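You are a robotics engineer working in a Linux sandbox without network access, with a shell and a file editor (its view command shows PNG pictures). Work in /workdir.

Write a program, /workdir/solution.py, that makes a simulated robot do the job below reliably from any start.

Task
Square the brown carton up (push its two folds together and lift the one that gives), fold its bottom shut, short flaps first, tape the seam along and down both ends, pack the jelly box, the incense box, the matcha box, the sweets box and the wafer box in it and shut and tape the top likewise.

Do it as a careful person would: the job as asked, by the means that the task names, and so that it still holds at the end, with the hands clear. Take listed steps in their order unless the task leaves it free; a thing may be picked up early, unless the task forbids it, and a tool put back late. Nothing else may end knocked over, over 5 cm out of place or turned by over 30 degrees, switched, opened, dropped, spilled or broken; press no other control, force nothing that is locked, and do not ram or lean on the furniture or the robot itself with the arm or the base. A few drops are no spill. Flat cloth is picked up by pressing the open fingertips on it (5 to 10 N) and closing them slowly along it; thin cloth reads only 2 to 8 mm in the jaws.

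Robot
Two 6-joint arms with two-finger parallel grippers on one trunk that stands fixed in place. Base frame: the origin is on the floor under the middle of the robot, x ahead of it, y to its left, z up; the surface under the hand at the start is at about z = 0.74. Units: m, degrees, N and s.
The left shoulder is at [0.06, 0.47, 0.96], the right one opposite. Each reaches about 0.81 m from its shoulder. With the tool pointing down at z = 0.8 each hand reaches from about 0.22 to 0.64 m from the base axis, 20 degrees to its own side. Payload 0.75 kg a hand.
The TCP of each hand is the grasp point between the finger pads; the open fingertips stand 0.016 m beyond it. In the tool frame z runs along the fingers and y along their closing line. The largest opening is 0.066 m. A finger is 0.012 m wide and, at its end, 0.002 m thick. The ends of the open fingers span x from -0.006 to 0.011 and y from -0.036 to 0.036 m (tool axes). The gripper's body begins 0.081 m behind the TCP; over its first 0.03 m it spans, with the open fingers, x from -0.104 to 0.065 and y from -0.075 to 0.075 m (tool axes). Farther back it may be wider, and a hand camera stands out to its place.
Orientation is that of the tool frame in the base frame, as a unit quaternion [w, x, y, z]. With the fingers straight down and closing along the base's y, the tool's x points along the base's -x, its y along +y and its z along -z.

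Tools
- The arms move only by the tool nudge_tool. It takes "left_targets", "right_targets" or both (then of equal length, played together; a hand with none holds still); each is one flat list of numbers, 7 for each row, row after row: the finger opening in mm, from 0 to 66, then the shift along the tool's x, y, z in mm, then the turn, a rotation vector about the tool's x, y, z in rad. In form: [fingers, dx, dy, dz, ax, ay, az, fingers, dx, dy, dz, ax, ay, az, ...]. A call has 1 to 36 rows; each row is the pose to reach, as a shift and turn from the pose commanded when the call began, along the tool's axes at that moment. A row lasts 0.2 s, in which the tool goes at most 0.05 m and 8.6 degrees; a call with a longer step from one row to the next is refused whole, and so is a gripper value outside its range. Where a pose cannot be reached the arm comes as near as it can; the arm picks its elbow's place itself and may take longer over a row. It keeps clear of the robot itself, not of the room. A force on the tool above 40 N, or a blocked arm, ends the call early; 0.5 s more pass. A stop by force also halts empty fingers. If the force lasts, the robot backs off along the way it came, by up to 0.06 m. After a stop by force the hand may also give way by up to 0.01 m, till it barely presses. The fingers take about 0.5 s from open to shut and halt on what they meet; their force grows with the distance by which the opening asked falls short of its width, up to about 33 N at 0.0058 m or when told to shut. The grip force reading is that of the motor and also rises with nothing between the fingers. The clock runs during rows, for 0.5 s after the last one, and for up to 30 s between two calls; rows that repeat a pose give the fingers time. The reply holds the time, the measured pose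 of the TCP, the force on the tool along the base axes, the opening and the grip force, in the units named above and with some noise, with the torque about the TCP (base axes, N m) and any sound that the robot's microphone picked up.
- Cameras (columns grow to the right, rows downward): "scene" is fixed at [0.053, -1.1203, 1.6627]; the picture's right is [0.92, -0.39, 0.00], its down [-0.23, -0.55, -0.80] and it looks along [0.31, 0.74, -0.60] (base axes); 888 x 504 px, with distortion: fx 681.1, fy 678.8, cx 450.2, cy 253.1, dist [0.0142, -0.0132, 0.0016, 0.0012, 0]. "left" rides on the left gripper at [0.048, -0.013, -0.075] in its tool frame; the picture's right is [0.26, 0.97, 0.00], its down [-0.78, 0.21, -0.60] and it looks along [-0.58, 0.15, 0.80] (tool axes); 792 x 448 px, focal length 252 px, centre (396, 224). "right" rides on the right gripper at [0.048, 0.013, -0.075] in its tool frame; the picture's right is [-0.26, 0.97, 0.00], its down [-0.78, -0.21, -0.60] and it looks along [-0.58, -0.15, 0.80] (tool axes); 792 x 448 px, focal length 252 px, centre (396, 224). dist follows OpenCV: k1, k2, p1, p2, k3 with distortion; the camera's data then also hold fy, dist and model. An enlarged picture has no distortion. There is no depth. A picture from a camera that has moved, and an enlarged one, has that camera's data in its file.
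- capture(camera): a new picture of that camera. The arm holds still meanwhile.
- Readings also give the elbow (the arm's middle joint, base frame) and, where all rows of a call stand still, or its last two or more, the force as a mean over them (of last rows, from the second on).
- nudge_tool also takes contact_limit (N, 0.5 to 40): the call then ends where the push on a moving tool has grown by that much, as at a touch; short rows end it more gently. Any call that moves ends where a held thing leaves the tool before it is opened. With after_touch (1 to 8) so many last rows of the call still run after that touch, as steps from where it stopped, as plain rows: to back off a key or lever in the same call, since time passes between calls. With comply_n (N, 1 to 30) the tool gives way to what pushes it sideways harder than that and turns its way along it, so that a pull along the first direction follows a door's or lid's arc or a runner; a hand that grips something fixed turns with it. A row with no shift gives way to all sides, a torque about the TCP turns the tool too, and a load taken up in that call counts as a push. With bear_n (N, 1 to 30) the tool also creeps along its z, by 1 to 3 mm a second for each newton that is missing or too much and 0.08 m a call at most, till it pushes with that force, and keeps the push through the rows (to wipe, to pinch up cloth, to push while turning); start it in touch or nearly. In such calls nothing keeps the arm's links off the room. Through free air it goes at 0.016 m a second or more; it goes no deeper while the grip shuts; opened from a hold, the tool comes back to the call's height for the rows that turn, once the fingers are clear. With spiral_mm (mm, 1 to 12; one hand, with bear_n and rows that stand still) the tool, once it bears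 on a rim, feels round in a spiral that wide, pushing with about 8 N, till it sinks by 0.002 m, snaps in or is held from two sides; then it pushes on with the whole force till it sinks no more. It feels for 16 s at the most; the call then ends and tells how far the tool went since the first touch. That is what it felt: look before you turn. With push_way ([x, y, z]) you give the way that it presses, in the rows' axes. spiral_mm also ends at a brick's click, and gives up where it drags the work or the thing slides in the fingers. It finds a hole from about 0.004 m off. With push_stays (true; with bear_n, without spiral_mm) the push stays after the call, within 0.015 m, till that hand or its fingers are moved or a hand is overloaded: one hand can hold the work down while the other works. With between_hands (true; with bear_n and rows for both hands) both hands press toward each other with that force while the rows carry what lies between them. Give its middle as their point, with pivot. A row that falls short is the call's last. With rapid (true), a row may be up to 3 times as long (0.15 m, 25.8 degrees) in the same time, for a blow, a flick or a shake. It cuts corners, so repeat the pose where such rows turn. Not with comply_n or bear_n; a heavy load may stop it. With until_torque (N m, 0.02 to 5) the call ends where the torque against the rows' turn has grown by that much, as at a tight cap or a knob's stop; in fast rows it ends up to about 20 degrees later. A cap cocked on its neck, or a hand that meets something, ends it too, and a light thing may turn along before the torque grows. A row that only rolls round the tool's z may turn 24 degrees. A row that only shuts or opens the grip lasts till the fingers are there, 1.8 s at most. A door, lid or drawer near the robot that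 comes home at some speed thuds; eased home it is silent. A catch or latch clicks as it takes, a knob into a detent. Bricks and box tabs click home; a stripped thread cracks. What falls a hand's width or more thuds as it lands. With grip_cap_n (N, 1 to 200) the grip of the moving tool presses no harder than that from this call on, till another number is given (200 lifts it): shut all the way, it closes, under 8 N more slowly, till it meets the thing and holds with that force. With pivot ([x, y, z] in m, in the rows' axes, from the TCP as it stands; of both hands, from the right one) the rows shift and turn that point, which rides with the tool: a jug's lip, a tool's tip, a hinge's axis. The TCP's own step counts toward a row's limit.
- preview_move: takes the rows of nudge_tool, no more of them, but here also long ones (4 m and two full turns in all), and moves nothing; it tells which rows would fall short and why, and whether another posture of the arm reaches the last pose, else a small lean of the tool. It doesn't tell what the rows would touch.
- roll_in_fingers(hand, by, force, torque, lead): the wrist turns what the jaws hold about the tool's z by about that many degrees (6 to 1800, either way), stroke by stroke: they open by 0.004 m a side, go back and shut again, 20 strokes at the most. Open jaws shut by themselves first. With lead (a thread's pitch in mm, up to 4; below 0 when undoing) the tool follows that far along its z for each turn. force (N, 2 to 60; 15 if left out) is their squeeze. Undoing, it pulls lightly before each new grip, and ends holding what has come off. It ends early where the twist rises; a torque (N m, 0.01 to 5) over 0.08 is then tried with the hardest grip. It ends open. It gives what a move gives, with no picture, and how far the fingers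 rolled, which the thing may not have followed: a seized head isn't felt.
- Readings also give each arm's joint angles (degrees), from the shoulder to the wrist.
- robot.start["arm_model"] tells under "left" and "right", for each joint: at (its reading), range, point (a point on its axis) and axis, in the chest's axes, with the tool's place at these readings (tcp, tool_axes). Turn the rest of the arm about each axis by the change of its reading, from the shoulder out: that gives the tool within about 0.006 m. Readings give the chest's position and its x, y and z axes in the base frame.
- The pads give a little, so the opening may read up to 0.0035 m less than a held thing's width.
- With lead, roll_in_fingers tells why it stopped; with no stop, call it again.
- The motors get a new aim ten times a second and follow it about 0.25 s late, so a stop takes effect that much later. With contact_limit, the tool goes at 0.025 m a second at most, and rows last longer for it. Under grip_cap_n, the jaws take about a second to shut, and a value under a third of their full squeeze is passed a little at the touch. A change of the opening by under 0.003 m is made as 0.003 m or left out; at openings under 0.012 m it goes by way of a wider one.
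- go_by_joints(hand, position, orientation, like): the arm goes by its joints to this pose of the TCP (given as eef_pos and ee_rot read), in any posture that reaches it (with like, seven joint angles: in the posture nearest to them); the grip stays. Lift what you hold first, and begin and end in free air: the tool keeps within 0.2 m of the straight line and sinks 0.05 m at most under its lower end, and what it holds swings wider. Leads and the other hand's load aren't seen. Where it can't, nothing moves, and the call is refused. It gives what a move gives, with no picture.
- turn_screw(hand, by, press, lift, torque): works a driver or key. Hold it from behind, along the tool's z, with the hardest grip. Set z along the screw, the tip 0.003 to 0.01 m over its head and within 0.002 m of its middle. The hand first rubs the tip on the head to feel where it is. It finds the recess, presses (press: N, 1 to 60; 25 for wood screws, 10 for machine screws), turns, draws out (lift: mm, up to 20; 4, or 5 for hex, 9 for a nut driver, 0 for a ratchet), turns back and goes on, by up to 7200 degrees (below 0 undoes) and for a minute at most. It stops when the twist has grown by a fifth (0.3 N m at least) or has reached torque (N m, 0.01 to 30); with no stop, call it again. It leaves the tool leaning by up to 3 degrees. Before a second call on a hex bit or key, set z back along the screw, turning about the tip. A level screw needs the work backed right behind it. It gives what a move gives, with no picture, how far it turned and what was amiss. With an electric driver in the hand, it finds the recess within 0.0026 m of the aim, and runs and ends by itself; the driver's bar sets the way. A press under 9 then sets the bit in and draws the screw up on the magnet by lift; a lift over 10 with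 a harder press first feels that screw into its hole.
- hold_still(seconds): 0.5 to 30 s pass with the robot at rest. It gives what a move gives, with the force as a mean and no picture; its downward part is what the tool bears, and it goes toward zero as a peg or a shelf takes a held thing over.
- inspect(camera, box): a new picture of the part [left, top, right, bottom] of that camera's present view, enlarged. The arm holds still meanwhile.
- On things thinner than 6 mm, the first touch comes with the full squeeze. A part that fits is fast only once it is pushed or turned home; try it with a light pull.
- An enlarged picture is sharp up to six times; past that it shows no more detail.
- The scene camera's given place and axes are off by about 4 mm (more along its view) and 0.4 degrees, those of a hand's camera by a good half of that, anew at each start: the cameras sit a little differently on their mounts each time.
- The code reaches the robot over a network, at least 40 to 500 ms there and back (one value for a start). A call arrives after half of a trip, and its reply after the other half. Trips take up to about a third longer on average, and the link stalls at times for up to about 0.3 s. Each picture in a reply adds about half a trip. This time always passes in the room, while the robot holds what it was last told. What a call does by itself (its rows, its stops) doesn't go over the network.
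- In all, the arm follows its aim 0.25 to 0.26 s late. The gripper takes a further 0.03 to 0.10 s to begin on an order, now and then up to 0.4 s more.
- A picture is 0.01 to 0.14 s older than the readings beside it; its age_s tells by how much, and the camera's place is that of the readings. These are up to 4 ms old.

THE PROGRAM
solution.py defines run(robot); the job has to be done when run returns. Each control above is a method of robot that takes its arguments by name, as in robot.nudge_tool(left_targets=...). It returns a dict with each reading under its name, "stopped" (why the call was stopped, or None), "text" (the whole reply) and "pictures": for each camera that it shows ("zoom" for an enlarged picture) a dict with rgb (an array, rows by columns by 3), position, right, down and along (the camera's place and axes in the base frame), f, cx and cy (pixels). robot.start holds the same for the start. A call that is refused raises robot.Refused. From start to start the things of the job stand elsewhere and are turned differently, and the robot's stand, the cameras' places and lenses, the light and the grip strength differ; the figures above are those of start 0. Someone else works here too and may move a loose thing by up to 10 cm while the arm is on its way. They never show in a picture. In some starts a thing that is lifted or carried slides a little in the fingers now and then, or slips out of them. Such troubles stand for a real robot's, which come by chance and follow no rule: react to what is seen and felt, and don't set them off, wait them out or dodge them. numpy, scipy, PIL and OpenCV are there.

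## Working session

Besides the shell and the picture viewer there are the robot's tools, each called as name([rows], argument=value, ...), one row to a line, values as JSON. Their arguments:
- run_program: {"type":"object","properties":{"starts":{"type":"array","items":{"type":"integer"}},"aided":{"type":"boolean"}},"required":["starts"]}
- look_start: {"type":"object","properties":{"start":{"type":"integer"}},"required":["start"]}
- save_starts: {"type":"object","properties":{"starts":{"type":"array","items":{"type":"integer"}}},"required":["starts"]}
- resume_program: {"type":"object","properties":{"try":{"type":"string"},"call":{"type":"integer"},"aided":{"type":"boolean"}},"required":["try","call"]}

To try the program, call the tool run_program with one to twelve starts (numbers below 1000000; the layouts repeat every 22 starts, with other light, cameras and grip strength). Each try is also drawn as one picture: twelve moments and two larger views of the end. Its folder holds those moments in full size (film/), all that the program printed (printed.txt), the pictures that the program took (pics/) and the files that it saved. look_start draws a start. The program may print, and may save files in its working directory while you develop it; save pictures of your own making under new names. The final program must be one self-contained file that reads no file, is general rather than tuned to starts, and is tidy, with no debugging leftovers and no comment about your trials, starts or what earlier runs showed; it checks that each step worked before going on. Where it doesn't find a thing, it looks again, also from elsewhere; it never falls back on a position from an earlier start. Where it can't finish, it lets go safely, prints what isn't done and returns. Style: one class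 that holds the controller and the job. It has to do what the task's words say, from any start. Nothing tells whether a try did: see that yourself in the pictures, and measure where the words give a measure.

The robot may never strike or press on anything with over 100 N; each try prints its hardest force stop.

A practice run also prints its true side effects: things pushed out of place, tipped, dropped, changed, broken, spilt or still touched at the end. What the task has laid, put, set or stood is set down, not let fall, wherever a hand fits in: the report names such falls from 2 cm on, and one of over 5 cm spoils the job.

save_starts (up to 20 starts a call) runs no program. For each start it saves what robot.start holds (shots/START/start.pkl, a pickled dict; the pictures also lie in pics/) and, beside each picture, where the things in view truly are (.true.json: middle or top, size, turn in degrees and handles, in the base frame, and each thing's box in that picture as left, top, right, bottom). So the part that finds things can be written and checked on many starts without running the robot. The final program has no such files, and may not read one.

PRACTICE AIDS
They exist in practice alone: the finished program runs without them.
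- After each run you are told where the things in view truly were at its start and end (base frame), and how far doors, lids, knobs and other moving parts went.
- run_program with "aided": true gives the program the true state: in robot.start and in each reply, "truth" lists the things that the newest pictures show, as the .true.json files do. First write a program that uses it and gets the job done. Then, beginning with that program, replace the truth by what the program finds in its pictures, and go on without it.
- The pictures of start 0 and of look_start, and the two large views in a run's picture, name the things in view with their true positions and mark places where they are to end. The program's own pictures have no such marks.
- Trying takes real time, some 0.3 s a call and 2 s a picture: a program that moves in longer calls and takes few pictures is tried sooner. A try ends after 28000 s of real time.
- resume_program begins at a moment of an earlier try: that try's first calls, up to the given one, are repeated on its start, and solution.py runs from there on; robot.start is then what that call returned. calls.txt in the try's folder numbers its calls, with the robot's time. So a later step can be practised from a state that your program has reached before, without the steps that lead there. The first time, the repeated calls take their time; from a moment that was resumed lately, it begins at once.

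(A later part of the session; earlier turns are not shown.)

```bash
cd /workdir && ls
```

```text
__pycache__
an1.py
an2.py
an3.py
an4.py
an5.py
dev.py
dev2.py
flipw.py
lay.py
mont.py
pics
pk.py
reach.py
runs
shots
solution.py
start0
t.py
topv.py
tp.py
v
vw
```

```bash
cd /workdir && cat dev.py dev2.py
```

```text
import numpy as np, cv2, json, time
from scipy.spatial.transform import Rotation as Rot
from PIL import Image
np.set_printoptions(precision=4,suppress=True,linewidth=170)
A=lambda *a: np.array(a if len(a)>1 else a[0],float)
def unit(v): v=np.asarray(v,float); return v/np.linalg.norm(v)
def Rx(d): return Rot.from_euler('x',d,degrees=True).as_matrix()
def Ry(d): return Rot.from_euler('y',d,degrees=True).as_matrix()
def Rz(d): return Rot.from_euler('z',d,degrees=True).as_matrix()
def Rax(ax,d): return Rot.from_rotvec(unit(ax)*np.radians(d)).as_matrix()
def q2R(q): return Rot.from_quat([q[1],q[2],q[3],q[0]]).as_matrix()
def R2q(R): x,y,z,w=Rot.from_matrix(R).as_quat(); return [w,x,y,z]
def rv(R): return Rot.from_matrix(R).as_rotvec()
def frame(z,y=None,x=None):
    z=unit(z)
    if y is not None:
        y=A(y); y=unit(y-z*(y@z)); x=np.cross(y,z)
    else:
        x=A(x); x=unit(x-z*(x@z)); y=np.cross(z,x)
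    return np.stack([x,y,z],1)
DOWN=frame([0,0,-1],[0,1,0])
SH={'left':A(0.06,0.47,0.96),'right':A(0.06,-0.47,0.96)}
SG={'left':-1,'right':1}
LO=A(-175,-104,2,-175,-105,-175);HI=A(175,70,178,175,126,175)
L1=np.hypot(0.0596,0.3);A1=np.degrees(np.arctan2(0.0596,0.3));L2=0.3;L3=0.1998
def fk(h,q,allp=False):
    s=SG[h];R=Rz(s*q[0])@Ry(q[1]);e=SH[h]+R@A(0.0596,0,0.3)
    R=R@Ry(q[2]);w=e+R@A(0,0,L2);R=R@Rz(s*q[3])@Ry(q[4])@Rz(s*q[5]);p=w+R@A(0,0,L3)
    return (p,R,e,w) if allp else (p,R)
def ik_all(h,p,R):
    s=SG[h];w=A(p)-R[:,2]*L3-SH[h];r=np.hypot(w[0],w[1]);d=np.linalg.norm(w)
    c=(d*d-L1*L1-L2*L2)/(2*L1*L2)
    if abs(c)>1: return []
    b=np.degrees(np.arccos(c));q1=np.degrees(np.arctan2(w[1],w[0]))
    a=np.degrees(np.arctan2(r,w[2])-np.arctan2(L2*np.sin(np.radians(b)),L1+L2*np.cos(np.radians(b))))
    q2=a-A1;q3=b+A1
    M=(Rz(q1)@Ry(q2+q3)).T@R
    t=np.degrees(np.arccos(np.clip(M[2,2],-1,1)));f=np.degrees(np.arctan2(M[1,2],M[0,2]));g=np.degrees(np.arctan2(M[2,1],-M[2,0]))
    wr=lambda x:(x+180)%360-180
    return [A(s*q1,q2,q3,s*f,t,s*g),A(s*q1,q2,q3,wr(s*f+180),-t,wr(s*g+180))]
def ik(h,p,R,near=None):
    S=[q for q in ik_all(h,p,R) if np.all(q>=LO) and np.all(q<=HI)]
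    if not S: return None
    near=A(0,0,90,0,80,0) if near is None else near
    return min(S,key=lambda q:np.abs(q-near)[3:].sum())
def project(p,X):
    d=np.asarray(X,float)-p['position']
    x=d@p['right'];y=d@p['down'];z=np.maximum(d@p['along'],1e-6)
    x=x/z;y=y/z
    if 'dist' in p:
        k1,k2,p1,p2,k3=p['dist'];r2=np.minimum(x*x+y*y,1.5)
        s=1+k1*r2+k2*r2**2+k3*r2**3
        x,y=x*s+2*p1*x*y+p2*(r2+2*x*x),y*s+p1*(r2+2*y*y)+2*p2*x*y
    return np.stack([p['f']*x+p['cx'],p.get('fy',p['f'])*y+p['cy']],-1)
fm=lambda v,n=0:'None' if v is None else ','.join(f'{x:.{n}f}' for x in v)
Z=A(0,0,1)
sind=lambda x:np.sin(np.radians(x));cosd=lambda x:np.cos(np.radians(x))
HANDS=('left','right')
class Count:
    def __init__(s,r): s.r=r;s.n=0
    def __getattr__(s,k):
        f=getattr(s.r,k)
        def g(**kw): s.n+=1;return f(**kw)
        return g
class Dev:
    def __init__(s,robot):
        s.robot=Count(robot);s.r=robot.start;s.T={};s.cmd={};s.op={};s.n=0
        s.take(s.r)
        if 'left_eef_pos' not in s.r: s.take(s.robot.hold_still(seconds=0.5))
        for h in HANDS:
            s.cmd[h]=s.pose(h);s.op[h]=66 if s.r[h+'_opening']>0.06 else 0
        s.scene=robot.start.get('pictures',{}).get('scene')
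    def take(s,r):
        if 'left_eef_pos' in r: s.r=r
        s.Tnow={t['name'].replace('brown carton ',''):t for t in r.get('truth',[])}
        s.T.update(s.Tnow)
        for l in r['text'].split('\n'):
            if any(k in l.lower() for k in('sound','heard','stop','short')) and not l.startswith('stops so'): print('   !',l[:200])
        return r
    def pose(s,h): return A(s.r[h+'_eef_pos']),q2R(s.r[h+'_ee_rot'])
    def q(s,h): return np.delete(A(s.r[h+'_joint angles']),2)
    def F(s,h): return A(s.r[h+'_ft_force'])
    def rows(s,h,way,v,w):
        p0,R0=s.cmd[h];o=s.op[h];out=[]
        for x in way:
            p1=p0 if x[0] is None else A(x[0]);R1=R0 if len(x)<2 or x[1] is None else x[1]
            if len(x)>2 and x[2] is not None: o=x[2]
            out.append((p0,R0,p1,R1,o,max(1,np.linalg.norm(p1-p0)/(v*0.2),np.degrees(np.linalg.norm(rv(R0.T@R1)))/(w*0.2))))
            p0,R0=p1,R1
        return out
    def move(s,left=None,right=None,v=0.15,w=35,hold=0,**kw):
        ways={h:s.rows(h,x,v,w) for h,x in(('left',left),('right',right)) if x is not None}
        N=[int(np.ceil(max(ways[h][k][5] for h in ways)-1e-6)) for k in range(len(next(iter(ways.values()))))]
        seq={h:[] for h in ways}
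        for h in ways:
            for (p0,R0,p1,R1,o,_),n in zip(ways[h],N):
                d=rv(R0.T@R1)
                seq[h]+=[(p0+(p1-p0)*k/n,R0@Rot.from_rotvec(d*k/n).as_matrix(),o) for k in range(1,n+1)]
            seq[h]+=[seq[h][-1]]*hold
        for k in range(0,sum(N)+hold,36):
            args={}
            for h in ways:
                p0,R0=s.cmd[h];fl=[]
                for p,R,o in seq[h][k:k+36]: fl+=[float(o),*map(float,R0.T@(p-p0)*1000),*map(float,rv(R0.T@R))]
                args[h+'_targets']=fl
            r=s.take(s.robot.nudge_tool(**args,**kw))
            for h in ways:
                p,R,o=seq[h][k:k+36][-1];s.op[h]=o
                s.cmd[h]=s.pose(h) if r['stopped'] or 'bear_n' in kw or 'comply_n' in kw else (p,R)
            if r['stopped']:
                return False
        return True
    def go(s,h,p=None,R=None,o=None,**kw): return s.move(**{h:[(p,R,o)]},**kw)
    def rel(s,h,d,**kw): return s.go(h,s.cmd[h][0]+A(d),**kw)
    def fix(s,h,p,R=None,n=2,tol=0.0015):
        for _ in range(n):
            pm,Rm=s.pose(h);e=A(p)-pm
            if np.linalg.norm(e)<tol: break
            s.go(h,s.cmd[h][0]+e,None if R is None else R@Rm.T@s.cmd[h][1],hold=1)
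    def grip(s,h,o,**kw): return s.go(h,None,None,o,hold=2,**kw)
    def joints(s,h,p,R,like=None):
        kw={} if like is None else dict(like=[float(x) for x in np.insert(like,2,0)])
        r=s.take(s.robot.go_by_joints(hand=h,position=[float(x) for x in p],orientation=[float(x) for x in R2q(R)],**kw))
        s.cmd[h]=(A(p),R) if not r['stopped'] else s.pose(h)
        if r['stopped']: print('   STOPPED',r['stopped'])
    def wait(s,t=0.5): s.take(s.robot.hold_still(seconds=t))
    def show(s,tag='',hs=HANDS,q=False):
        for h in hs:
            p,R=s.pose(h);print(f"{tag} {h[0]} p={fm(p*1000)} e={fm((p-s.cmd[h][0])*1000)} F={fm(s.F(h))} o={s.r[h+'_opening']*1000:.0f}"+(f" q={fm(s.q(h))}" if q else ''))
    def pic(s,name,cam='scene',box=None):
        r=s.take(s.robot.capture(camera=cam) if box is None else s.robot.inspect(camera=cam,box=[int(b) for b in box]))
        p=r['pictures'][cam if box is None else 'zoom']
        if cam=='scene' and box is None: s.scene=p
        Image.fromarray(p['rgb']).save(f'p{s.n:02d}_{name}.png');s.n+=1
        return p
    def zoom(s,name,c,rad=0.25):
        if s.scene is None: s.scene=s.robot.capture(camera='scene')['pictures']['scene']
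        u,v=project(s.scene,c);d=rad*s.scene['f']/np.linalg.norm(A(c)-s.scene['position'])
        dx=min(d*1.76,444);dy=dx/1.762;u=np.clip(u,dx,888-dx);v=np.clip(v,dy,504-dy)
        return s.pic(name,'scene',[u-dx,v-dy,u+dx,v+dy])
    def carton(s,tag=''):
        b=s.Tnow.get('brown carton',{})
        print(tag,'C',b.get('centre'),b.get('yaw'),b.get('tilt'),' '.join(f"{''.join(w[0] for w in n.split()[:2])}={t['now']:.0f}" for n,t in sorted(s.Tnow.items()) if 'now' in t and (abs(t['now'])>0.5 or 'wall' in n)))
CAMP={'left':A(0.048,-0.013,-0.075),'right':A(0.048,0.013,-0.075)}
def camR(h):
    s=1 if h=='left' else -1
    M=np.array([[0.26*s,0.97,0],[-0.78,0.21*s,-0.6],[-0.58,0.15*s,0.8]]).T
    U,_,V=np.linalg.svd(M);return U@V
def handcam(h,p,R):
    C=R@camR(h);return dict(position=p+R@CAMP[h],right=C[:,0],down=C[:,1],along=C[:,2],f=252.2,cx=396,cy=224)
def jpath(h,q0,q1,step=5):
    n=int(np.abs(q1-q0).max()/step)+1
    return [fk(h,q0+(q1-q0)*k/n) for k in range(1,n+1)]
def jac(h,q):
    p,R=fk(h,q);J=np.zeros((6,6))
    for k in range(6):
        e=np.zeros(6);e[k]=1e-3;p1,R1=fk(h,q+e);J[:,k]=np.r_[p1-p,rv(R1@R.T)]/np.radians(1e-3)
    return J
def load(f):
    p={k:(np.array(v) if isinstance(v,list) else v) for k,v in json.load(open(f[:-4]+'.json')).items()};p['rgb']=np.array(Image.open(f).convert('RGB'));return p
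from dev import *
import pickle
CAL={8:{'left':([-0.2,-0.4,-0.1,0.4,-1.3,-0.1],[-0.1,0.5,0.2],[-6,0,-1]),'right':([0.6,0.2,-0.3,-3.3,0.4,-0.6],[-0.4,0,0.6],[1.6,3.7,1.5])}}
def grav(h,q):
    p,R,e,w=fk(h,q,True);r=lambda x:(x-SH[h])@Rz(SG[h]*q[0])[:,0]
    c=w+R@A(-0.01,0,0.08)
    return 9.81*(0.8*r(e)/2+0.8*(r(e)+r(w))/2+0.9*r(c))
class D2(Dev):
    def __init__(s,robot,layout=8,state=None):
        super().__init__(robot)
        s.cal=CAL.get(layout,{h:([0]*6,[0]*3,[0]*3) for h in HANDS})
        s.goal={};s.qd={};s.sg={};s.bias={h:np.zeros(6) for h in HANDS};s.x={}
        if state:
            st=pickle.load(open(state if state.startswith('/') else __import__('glob').glob(f'/workdir/runs/{state.split(":")[0]}_*/st_{state.split(":")[1]}.pkl')[0],'rb'))
            s.cmd,s.goal,s.qd,s.sg,s.op,s.bias,s.x,s.scene=st;s.robot.n+=s.x.get('n',0);return
        for h in HANDS:
            s.qd[h]=s.q(h);s.sg[h]=np.zeros(6);s.sync(h)
    def save(s,name):
        s.x['n']=s.robot.n;pickle.dump((s.cmd,s.goal,s.qd,s.sg,s.op,s.bias,s.x,s.scene),open(f'st_{name}.pkl','wb'));print('saved',name,'call',s.robot.n)
    def ff(s,h,q,sg):
        k=SG[h];R1=Rz(k*q[0]);R2=R1@Ry(q[1]);R3=R2@Ry(q[2]);R4=R3@Rz(k*q[3]);R5=R4@Ry(q[4]);R6=R5@Rz(k*q[5])
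        t=lambda ax,v:np.cross(v,-Z)@ax
        hand=R6[:,2]-0.17*R6[:,0];y=R1[:,1]
        sag=A(0,t(y,0.2*hand+0.65*R3[:,2]+0.95*R2@unit([.0596,0,.3])),t(y,0.1*hand+0.38*R3[:,2]),t(k*R3[:,2],0.43*hand),t(R4[:,1],0.22*hand),t(k*R5[:,2],0.3*hand))
        return q-sag+sg*A(0.13,0.8,0.38,0.12,0.18,0.2)+s.bias[h]
    def sync(s,h,q=None):
        q=s.q(h) if q is None else q
        s.sg[h]=np.sign(q-s.q(h));s.bias[h]*=0;qc=s.ff(h,q,s.sg[h]);s.joints(h,*fk(h,qc),like=qc);s.qd[h]=q;s.goal[h]=s.tfk(h,q)
    def jump(s,h,p,R,near=None):
        q=s.tik(h,p,R,s.qd[h] if near is None else near);assert q is not None,'unreachable';s.sync(h,q)
    def tfk(s,h,q):
        o,b,t=s.cal[h];p,R=fk(h,q+o);B=Rot.from_rotvec(np.radians(b)).as_matrix()
        return SH[h]+B@(p-SH[h])+A(t)/1000,B@R
    def tik(s,h,p,R,near=None):
        o,b,t=s.cal[h];B=Rot.from_rotvec(np.radians(b)).as_matrix()
        q=ik(h,SH[h]+B.T@(A(p)-A(t)/1000-SH[h]),B.T@R,near)
        return None if q is None else q-o
    def true(s,h): return s.tfk(h,ik(h,*s.pose(h),s.q(h)) if abs(s.q(h)[4])>5 and ik(h,*s.pose(h),s.q(h)) is not None else s.q(h))
    def P(s,h): return s.goal[h][0]
    def R(s,h): return s.goal[h][1]
    def move(s,left=None,right=None,v=0.15,w=35,hold=0,ff=True,**kw):
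        ways={}
        for h,way in (('left',left),('right',right)):
            if way is None: continue
            p0,R0=s.goal[h];o=s.op[h];ways[h]=[]
            for x in way:
                p1=p0 if x[0] is None else A(x[0]);R1=R0 if len(x)<2 or x[1] is None else x[1]
                if len(x)>2 and x[2] is not None: o=x[2]
                ways[h].append((p0,R0,p1,R1,o,max(1,np.linalg.norm(p1-p0)/(v*0.2),np.degrees(np.linalg.norm(rv(R0.T@R1)))/(w*0.2))));p0,R0=p1,R1
        N=[int(np.ceil(max(ways[h][k][5] for h in ways)-1e-6)) for k in range(len(next(iter(ways.values()))))]
        seq={h:[] for h in ways}
        for h in ways:
            q=s.qd[h];sg=s.sg[h]
            for (p0,R0,p1,R1,o,_),n in zip(ways[h],N):
                d=rv(R0.T@R1)
                for k in range(1,n+1):
                    g=(p0+(p1-p0)*k/n,R0@Rot.from_rotvec(d*k/n).as_matrix());q1=s.tik(h,*g,q)
                    assert q1 is not None and np.abs(q1-q).max()<75,f'unreachable {h} {g[0]} {q} {q1} {ik_all(h,*g)}'
                    if ff: sg=np.clip(sg+(q1-q)/0.15,-1,1)
                    q=q1;seq[h].append((*fk(h,s.ff(h,q,sg)),o,g,q,sg))
            seq[h]+=[seq[h][-1]]*hold
        return s.play(seq,**kw)
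    def jmove(s,h,p,R,near=None,step=5,**kw):
        q0=s.qd[h];q1=s.tik(h,p,R,q0 if near is None else near);assert q1 is not None,'unreachable'
        n=int(np.abs(q1-q0).max()/step)+1;sg=s.sg[h];seq=[]
        for k in range(1,n+1):
            q=q0+(q1-q0)*k/n;sg=np.clip(sg+(q1-q0)/n/0.15,-1,1);seq.append((*fk(h,s.ff(h,q,sg)),s.op[h],s.tfk(h,q),q,sg))
        return s.play({h:seq},**kw)
    def play(s,seq,**kw):
        out={h:[] for h in seq};prev={h:s.cmd[h] for h in seq}
        for k in range(len(next(iter(seq.values())))):
            n=int(max(max(np.linalg.norm(seq[h][k][0]-prev[h][0])/0.049,np.degrees(np.linalg.norm(rv(prev[h][1].T@seq[h][k][1])))/8.4) for h in seq))+1
            for h in seq:
                p0,R0=prev[h];p1,R1=seq[h][k][:2];d=rv(R0.T@R1)
                out[h]+=[(p0+(p1-p0)*j/n,R0@Rot.from_rotvec(d*j/n).as_matrix(),*seq[h][k][2:]) for j in range(1,n+1)];prev[h]=(p1,R1)
        for k in range(0,len(next(iter(out.values()))),36):
            args={}
            for h in out:
                p0,R0=s.cmd[h];fl=[]
                for p,R,o,*_ in out[h][k:k+36]: fl+=[float(o),*map(float,R0.T@(p-p0)*1000),*map(float,rv(R0.T@R))]
                args[h+'_targets']=fl
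            r=s.take(s.robot.nudge_tool(**args,**kw))
            for h in out:
                p,R,s.op[h],s.goal[h],s.qd[h],s.sg[h]=out[h][k:k+36][-1];s.cmd[h]=(p,R)
                if r['stopped']: s.cmd[h]=s.pose(h);s.goal[h]=s.true(h);s.qd[h]=s.q(h)
            if r['stopped']: return False
        return True
    def rel(s,h,d,**kw): return s.go(h,s.P(h)+A(d),**kw)
    def both(s,dl,dr,**kw): return s.move(left=[(s.P('left')+A(dl),)],right=[(s.P('right')+A(dr),)],**kw)
    def fix(s,*hs):
        seq={}
        for h in hs:
            q=ik(h,*s.pose(h),s.q(h));e=s.qd[h]-q;m=np.abs(e)>A(.08,.1,.1,.3,.2,.4)
            same=m&(np.sign(e)==np.sign(s.sg[h]));s.bias[h]=s.bias[h]+same*e
            sg=np.where(m,np.sign(e),s.sg[h]);seq[h]=[(*fk(h,s.ff(h,s.qd[h],sg)),s.op[h],s.goal[h],s.qd[h],sg)]*2
        s.play(seq)
    def show(s,tag='',hs=HANDS,q=False):
        for h in hs:
            p,R=s.true(h);print(f"{tag} {h[0]} p={fm(p*1000)} e={fm((p-s.P(h))*1000)} r={fm(np.degrees(rv(R@s.R(h).T)))} F={fm(s.F(h))} o={s.r[h+'_opening']*1000:.0f}"+(f" q={fm(s.q(h))}" if q else ''))
def tipz(R,o=66):
    "depth of the lowest fingertip point below the TCP"
    return max(-(R@A(x,y*(o/2000+0.003),0.016))[2] for x in(-.006,.008) for y in(-1,1))
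ROLLER=A(0.235,-0.034,0)
def gunR(s,beta):
    x=-s*cosd(beta)-Z*sind(beta);y=-s*sind(beta)+Z*cosd(beta);return np.stack([x,y,np.cross(x,y)],1)
def gun(d,tag=''):
    g=d.Tnow.get('red tape gun')
    if not g: print(tag,'gun unseen');return
    p,R=d.true('right');H=A(g['handles'][0]);c=A(g['centre'])
    print(tag,'gun H',fm(R.T@(H-p)*1000),'c',fm(R.T@(c-p)*1000),g['yaw'],g['tilt'],'M',d.r['right_moment'],'gf',d.r['right_grip_force'],[n for n in d.Tnow if n.split()[-1] not in('box','flap','wall','gun','inside','carton')])
def gunrel(d,h='right'):
    "gun frame in the tool frame, from the truth"
    g=d.Tnow.get('red tape gun')
    if not g: return None
    p,R=d.true(h);H=R.T@(A(g['handles'][0])-p);c=R.T@(A(g['centre'])-p);v=c-H
    sy=np.sign(v[1]);th=np.degrees(np.arctan2(v[0],v[2]));a=np.degrees(np.arcsin(abs(v[1])/np.linalg.norm(v)))-10
    gx=A(sind(th),0,cosd(th));gy=A(0,sy,0);G=np.stack([gx,gy,np.cross(gx,gy)],1)@Rz(a)
    return H,G,th,a
def gshow(d,tag=''):
    x=gunrel(d);p,R=d.true('right')
    if x is None: print(tag,'gun unseen');return
    H,G,th,a=x;print(tag,'roller',fm((p+R@(H+G@ROLLER))*1000),f'th={th:.0f} a={a:.1f} H',fm(H*1000),'e',fm((p-d.P('right'))*1000),'F',fm(d.F('right')),[(n,d.Tnow[n]) for n in d.Tnow if n.split()[-1] not in('box','flap','wall','gun','inside','carton')])
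TH=0.0035
def cparts(w,fl={}):
    "centres of the carton's parts in the root frame (origin front wall centre; x to right wall, y to top, z inward)"
    e=A(cosd(w),0,sind(w));c0=A(-.11,0,TH/2);c1=A(.11,0,TH/2);c2=c1+.15*e;c3=c0+.15*e;out={}
    for n,a,b,hh in(('front',c0,c1,.0505),('right',c1,c2,.0465),('back',c2,c3,.0505),('left',c3,c0,.0465)):
        t=unit(b-a);inn=np.cross(t,A(0,1,0));m=(a+b)/2-inn*TH/2;out[n+' wall' if n!='front' else 'brown carton']=m
        for e_,sg in(('top',1),('bottom',-1)):
            k=f'{n} {e_} flap';f=fl.get(k,0);out[k]=m+A(0,sg*hh,0)+.0382*(A(0,sg,0)*cosd(f)+inn*sind(f))
    return out
def cstate(d):
    "root position, root axes and wall angle from the truth"
    N=d.Tnow;w=next((t['now'] if n!='back wall' else 180-t['now'] for n,t in N.items() if n.endswith('wall')),None)
    if w is None: w=d.x.get('w',90)
    d.x['w']=w
    P=cparts(w,{n:t['now'] for n,t in N.items() if 'flap' in n});ks=[k for k in P if k in N]
    X=A([P[k] for k in ks]);Y=A([N[k]['centre'] for k in ks]);R=Rot.align_vectors(Y-Y.mean(0),X-X.mean(0))[0].as_matrix()
    return Y.mean(0)-R@X.mean(0),R,w
def cshow(d,tag=''):
    c,R,w=cstate(d);m=c+R@A(.075*cosd(w),0,.075*sind(w)+TH/2)
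    print(tag,'mid',fm(m*1000),'u',fm(R[:,0],2),'v',fm(R[:,1],2),f'w={w:.0f}',' '.join(f"{''.join(x[0] for x in n.split()[:2])}={t['now']:.0f}" for n,t in sorted(d.Tnow.items()) if 'flap' in n and abs(t['now'])>1.5),[n for n in d.Tnow if n.split()[-1] not in('box','flap','wall','gun','inside','carton')] or '')
    return c,R,w,m
def touch_pose(c,inward,close,tilt,cam,press=0):
    "open fingertips on a wall at c; close = closing axis; tool tilted by tilt towards 'cam' side (cam = tool x at zero tilt)"
    z=inward*cosd(tilt)+cam*sind(tilt);x=cam*cosd(tilt)-inward*sind(tilt);R=np.stack([x,np.cross(z,x),z],1)
    return c+inward*(press-0.008*abs(sind(tilt)))-R@A(0.002,0,0.016),R
def dense(way,ds=0.02,da=8):
    out=[way[0][:2]]
    for a,b in zip(way,way[1:]):
        d=rv(a[1].T@b[1]);n=int(max(np.linalg.norm(b[0]-a[0])/ds,np.degrees(np.linalg.norm(d))/da))+1
        out+=[(a[0]+(b[0]-a[0])*k/n,a[1]@Rot.from_rotvec(d*k/n).as_matrix()) for k in range(1,n+1)]
    return out
def margin(h,way):
    "best (margin in degrees, first joints) over the wrist branches for following this path"
    P=dense(way);best=(-99,None)
    for q0 in ik_all(h,*P[0]):
        q=q0;mg=min((q-LO).min(),(HI-q).min())
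        for p,R in P[1:]:
            S=ik_all(h,p,R)
            if not S: mg=-90;break
            q1=min(S,key=lambda x:np.abs(x-q).max())
            if np.abs(q1-q).max()>45: mg=-50;break
            q=q1;mg=min(mg,(q-LO).min(),(HI-q).min(),q[2]-15)
        if mg>best[0]: best=(mg,q0)
    return best
FLIP=Rz(180)
```

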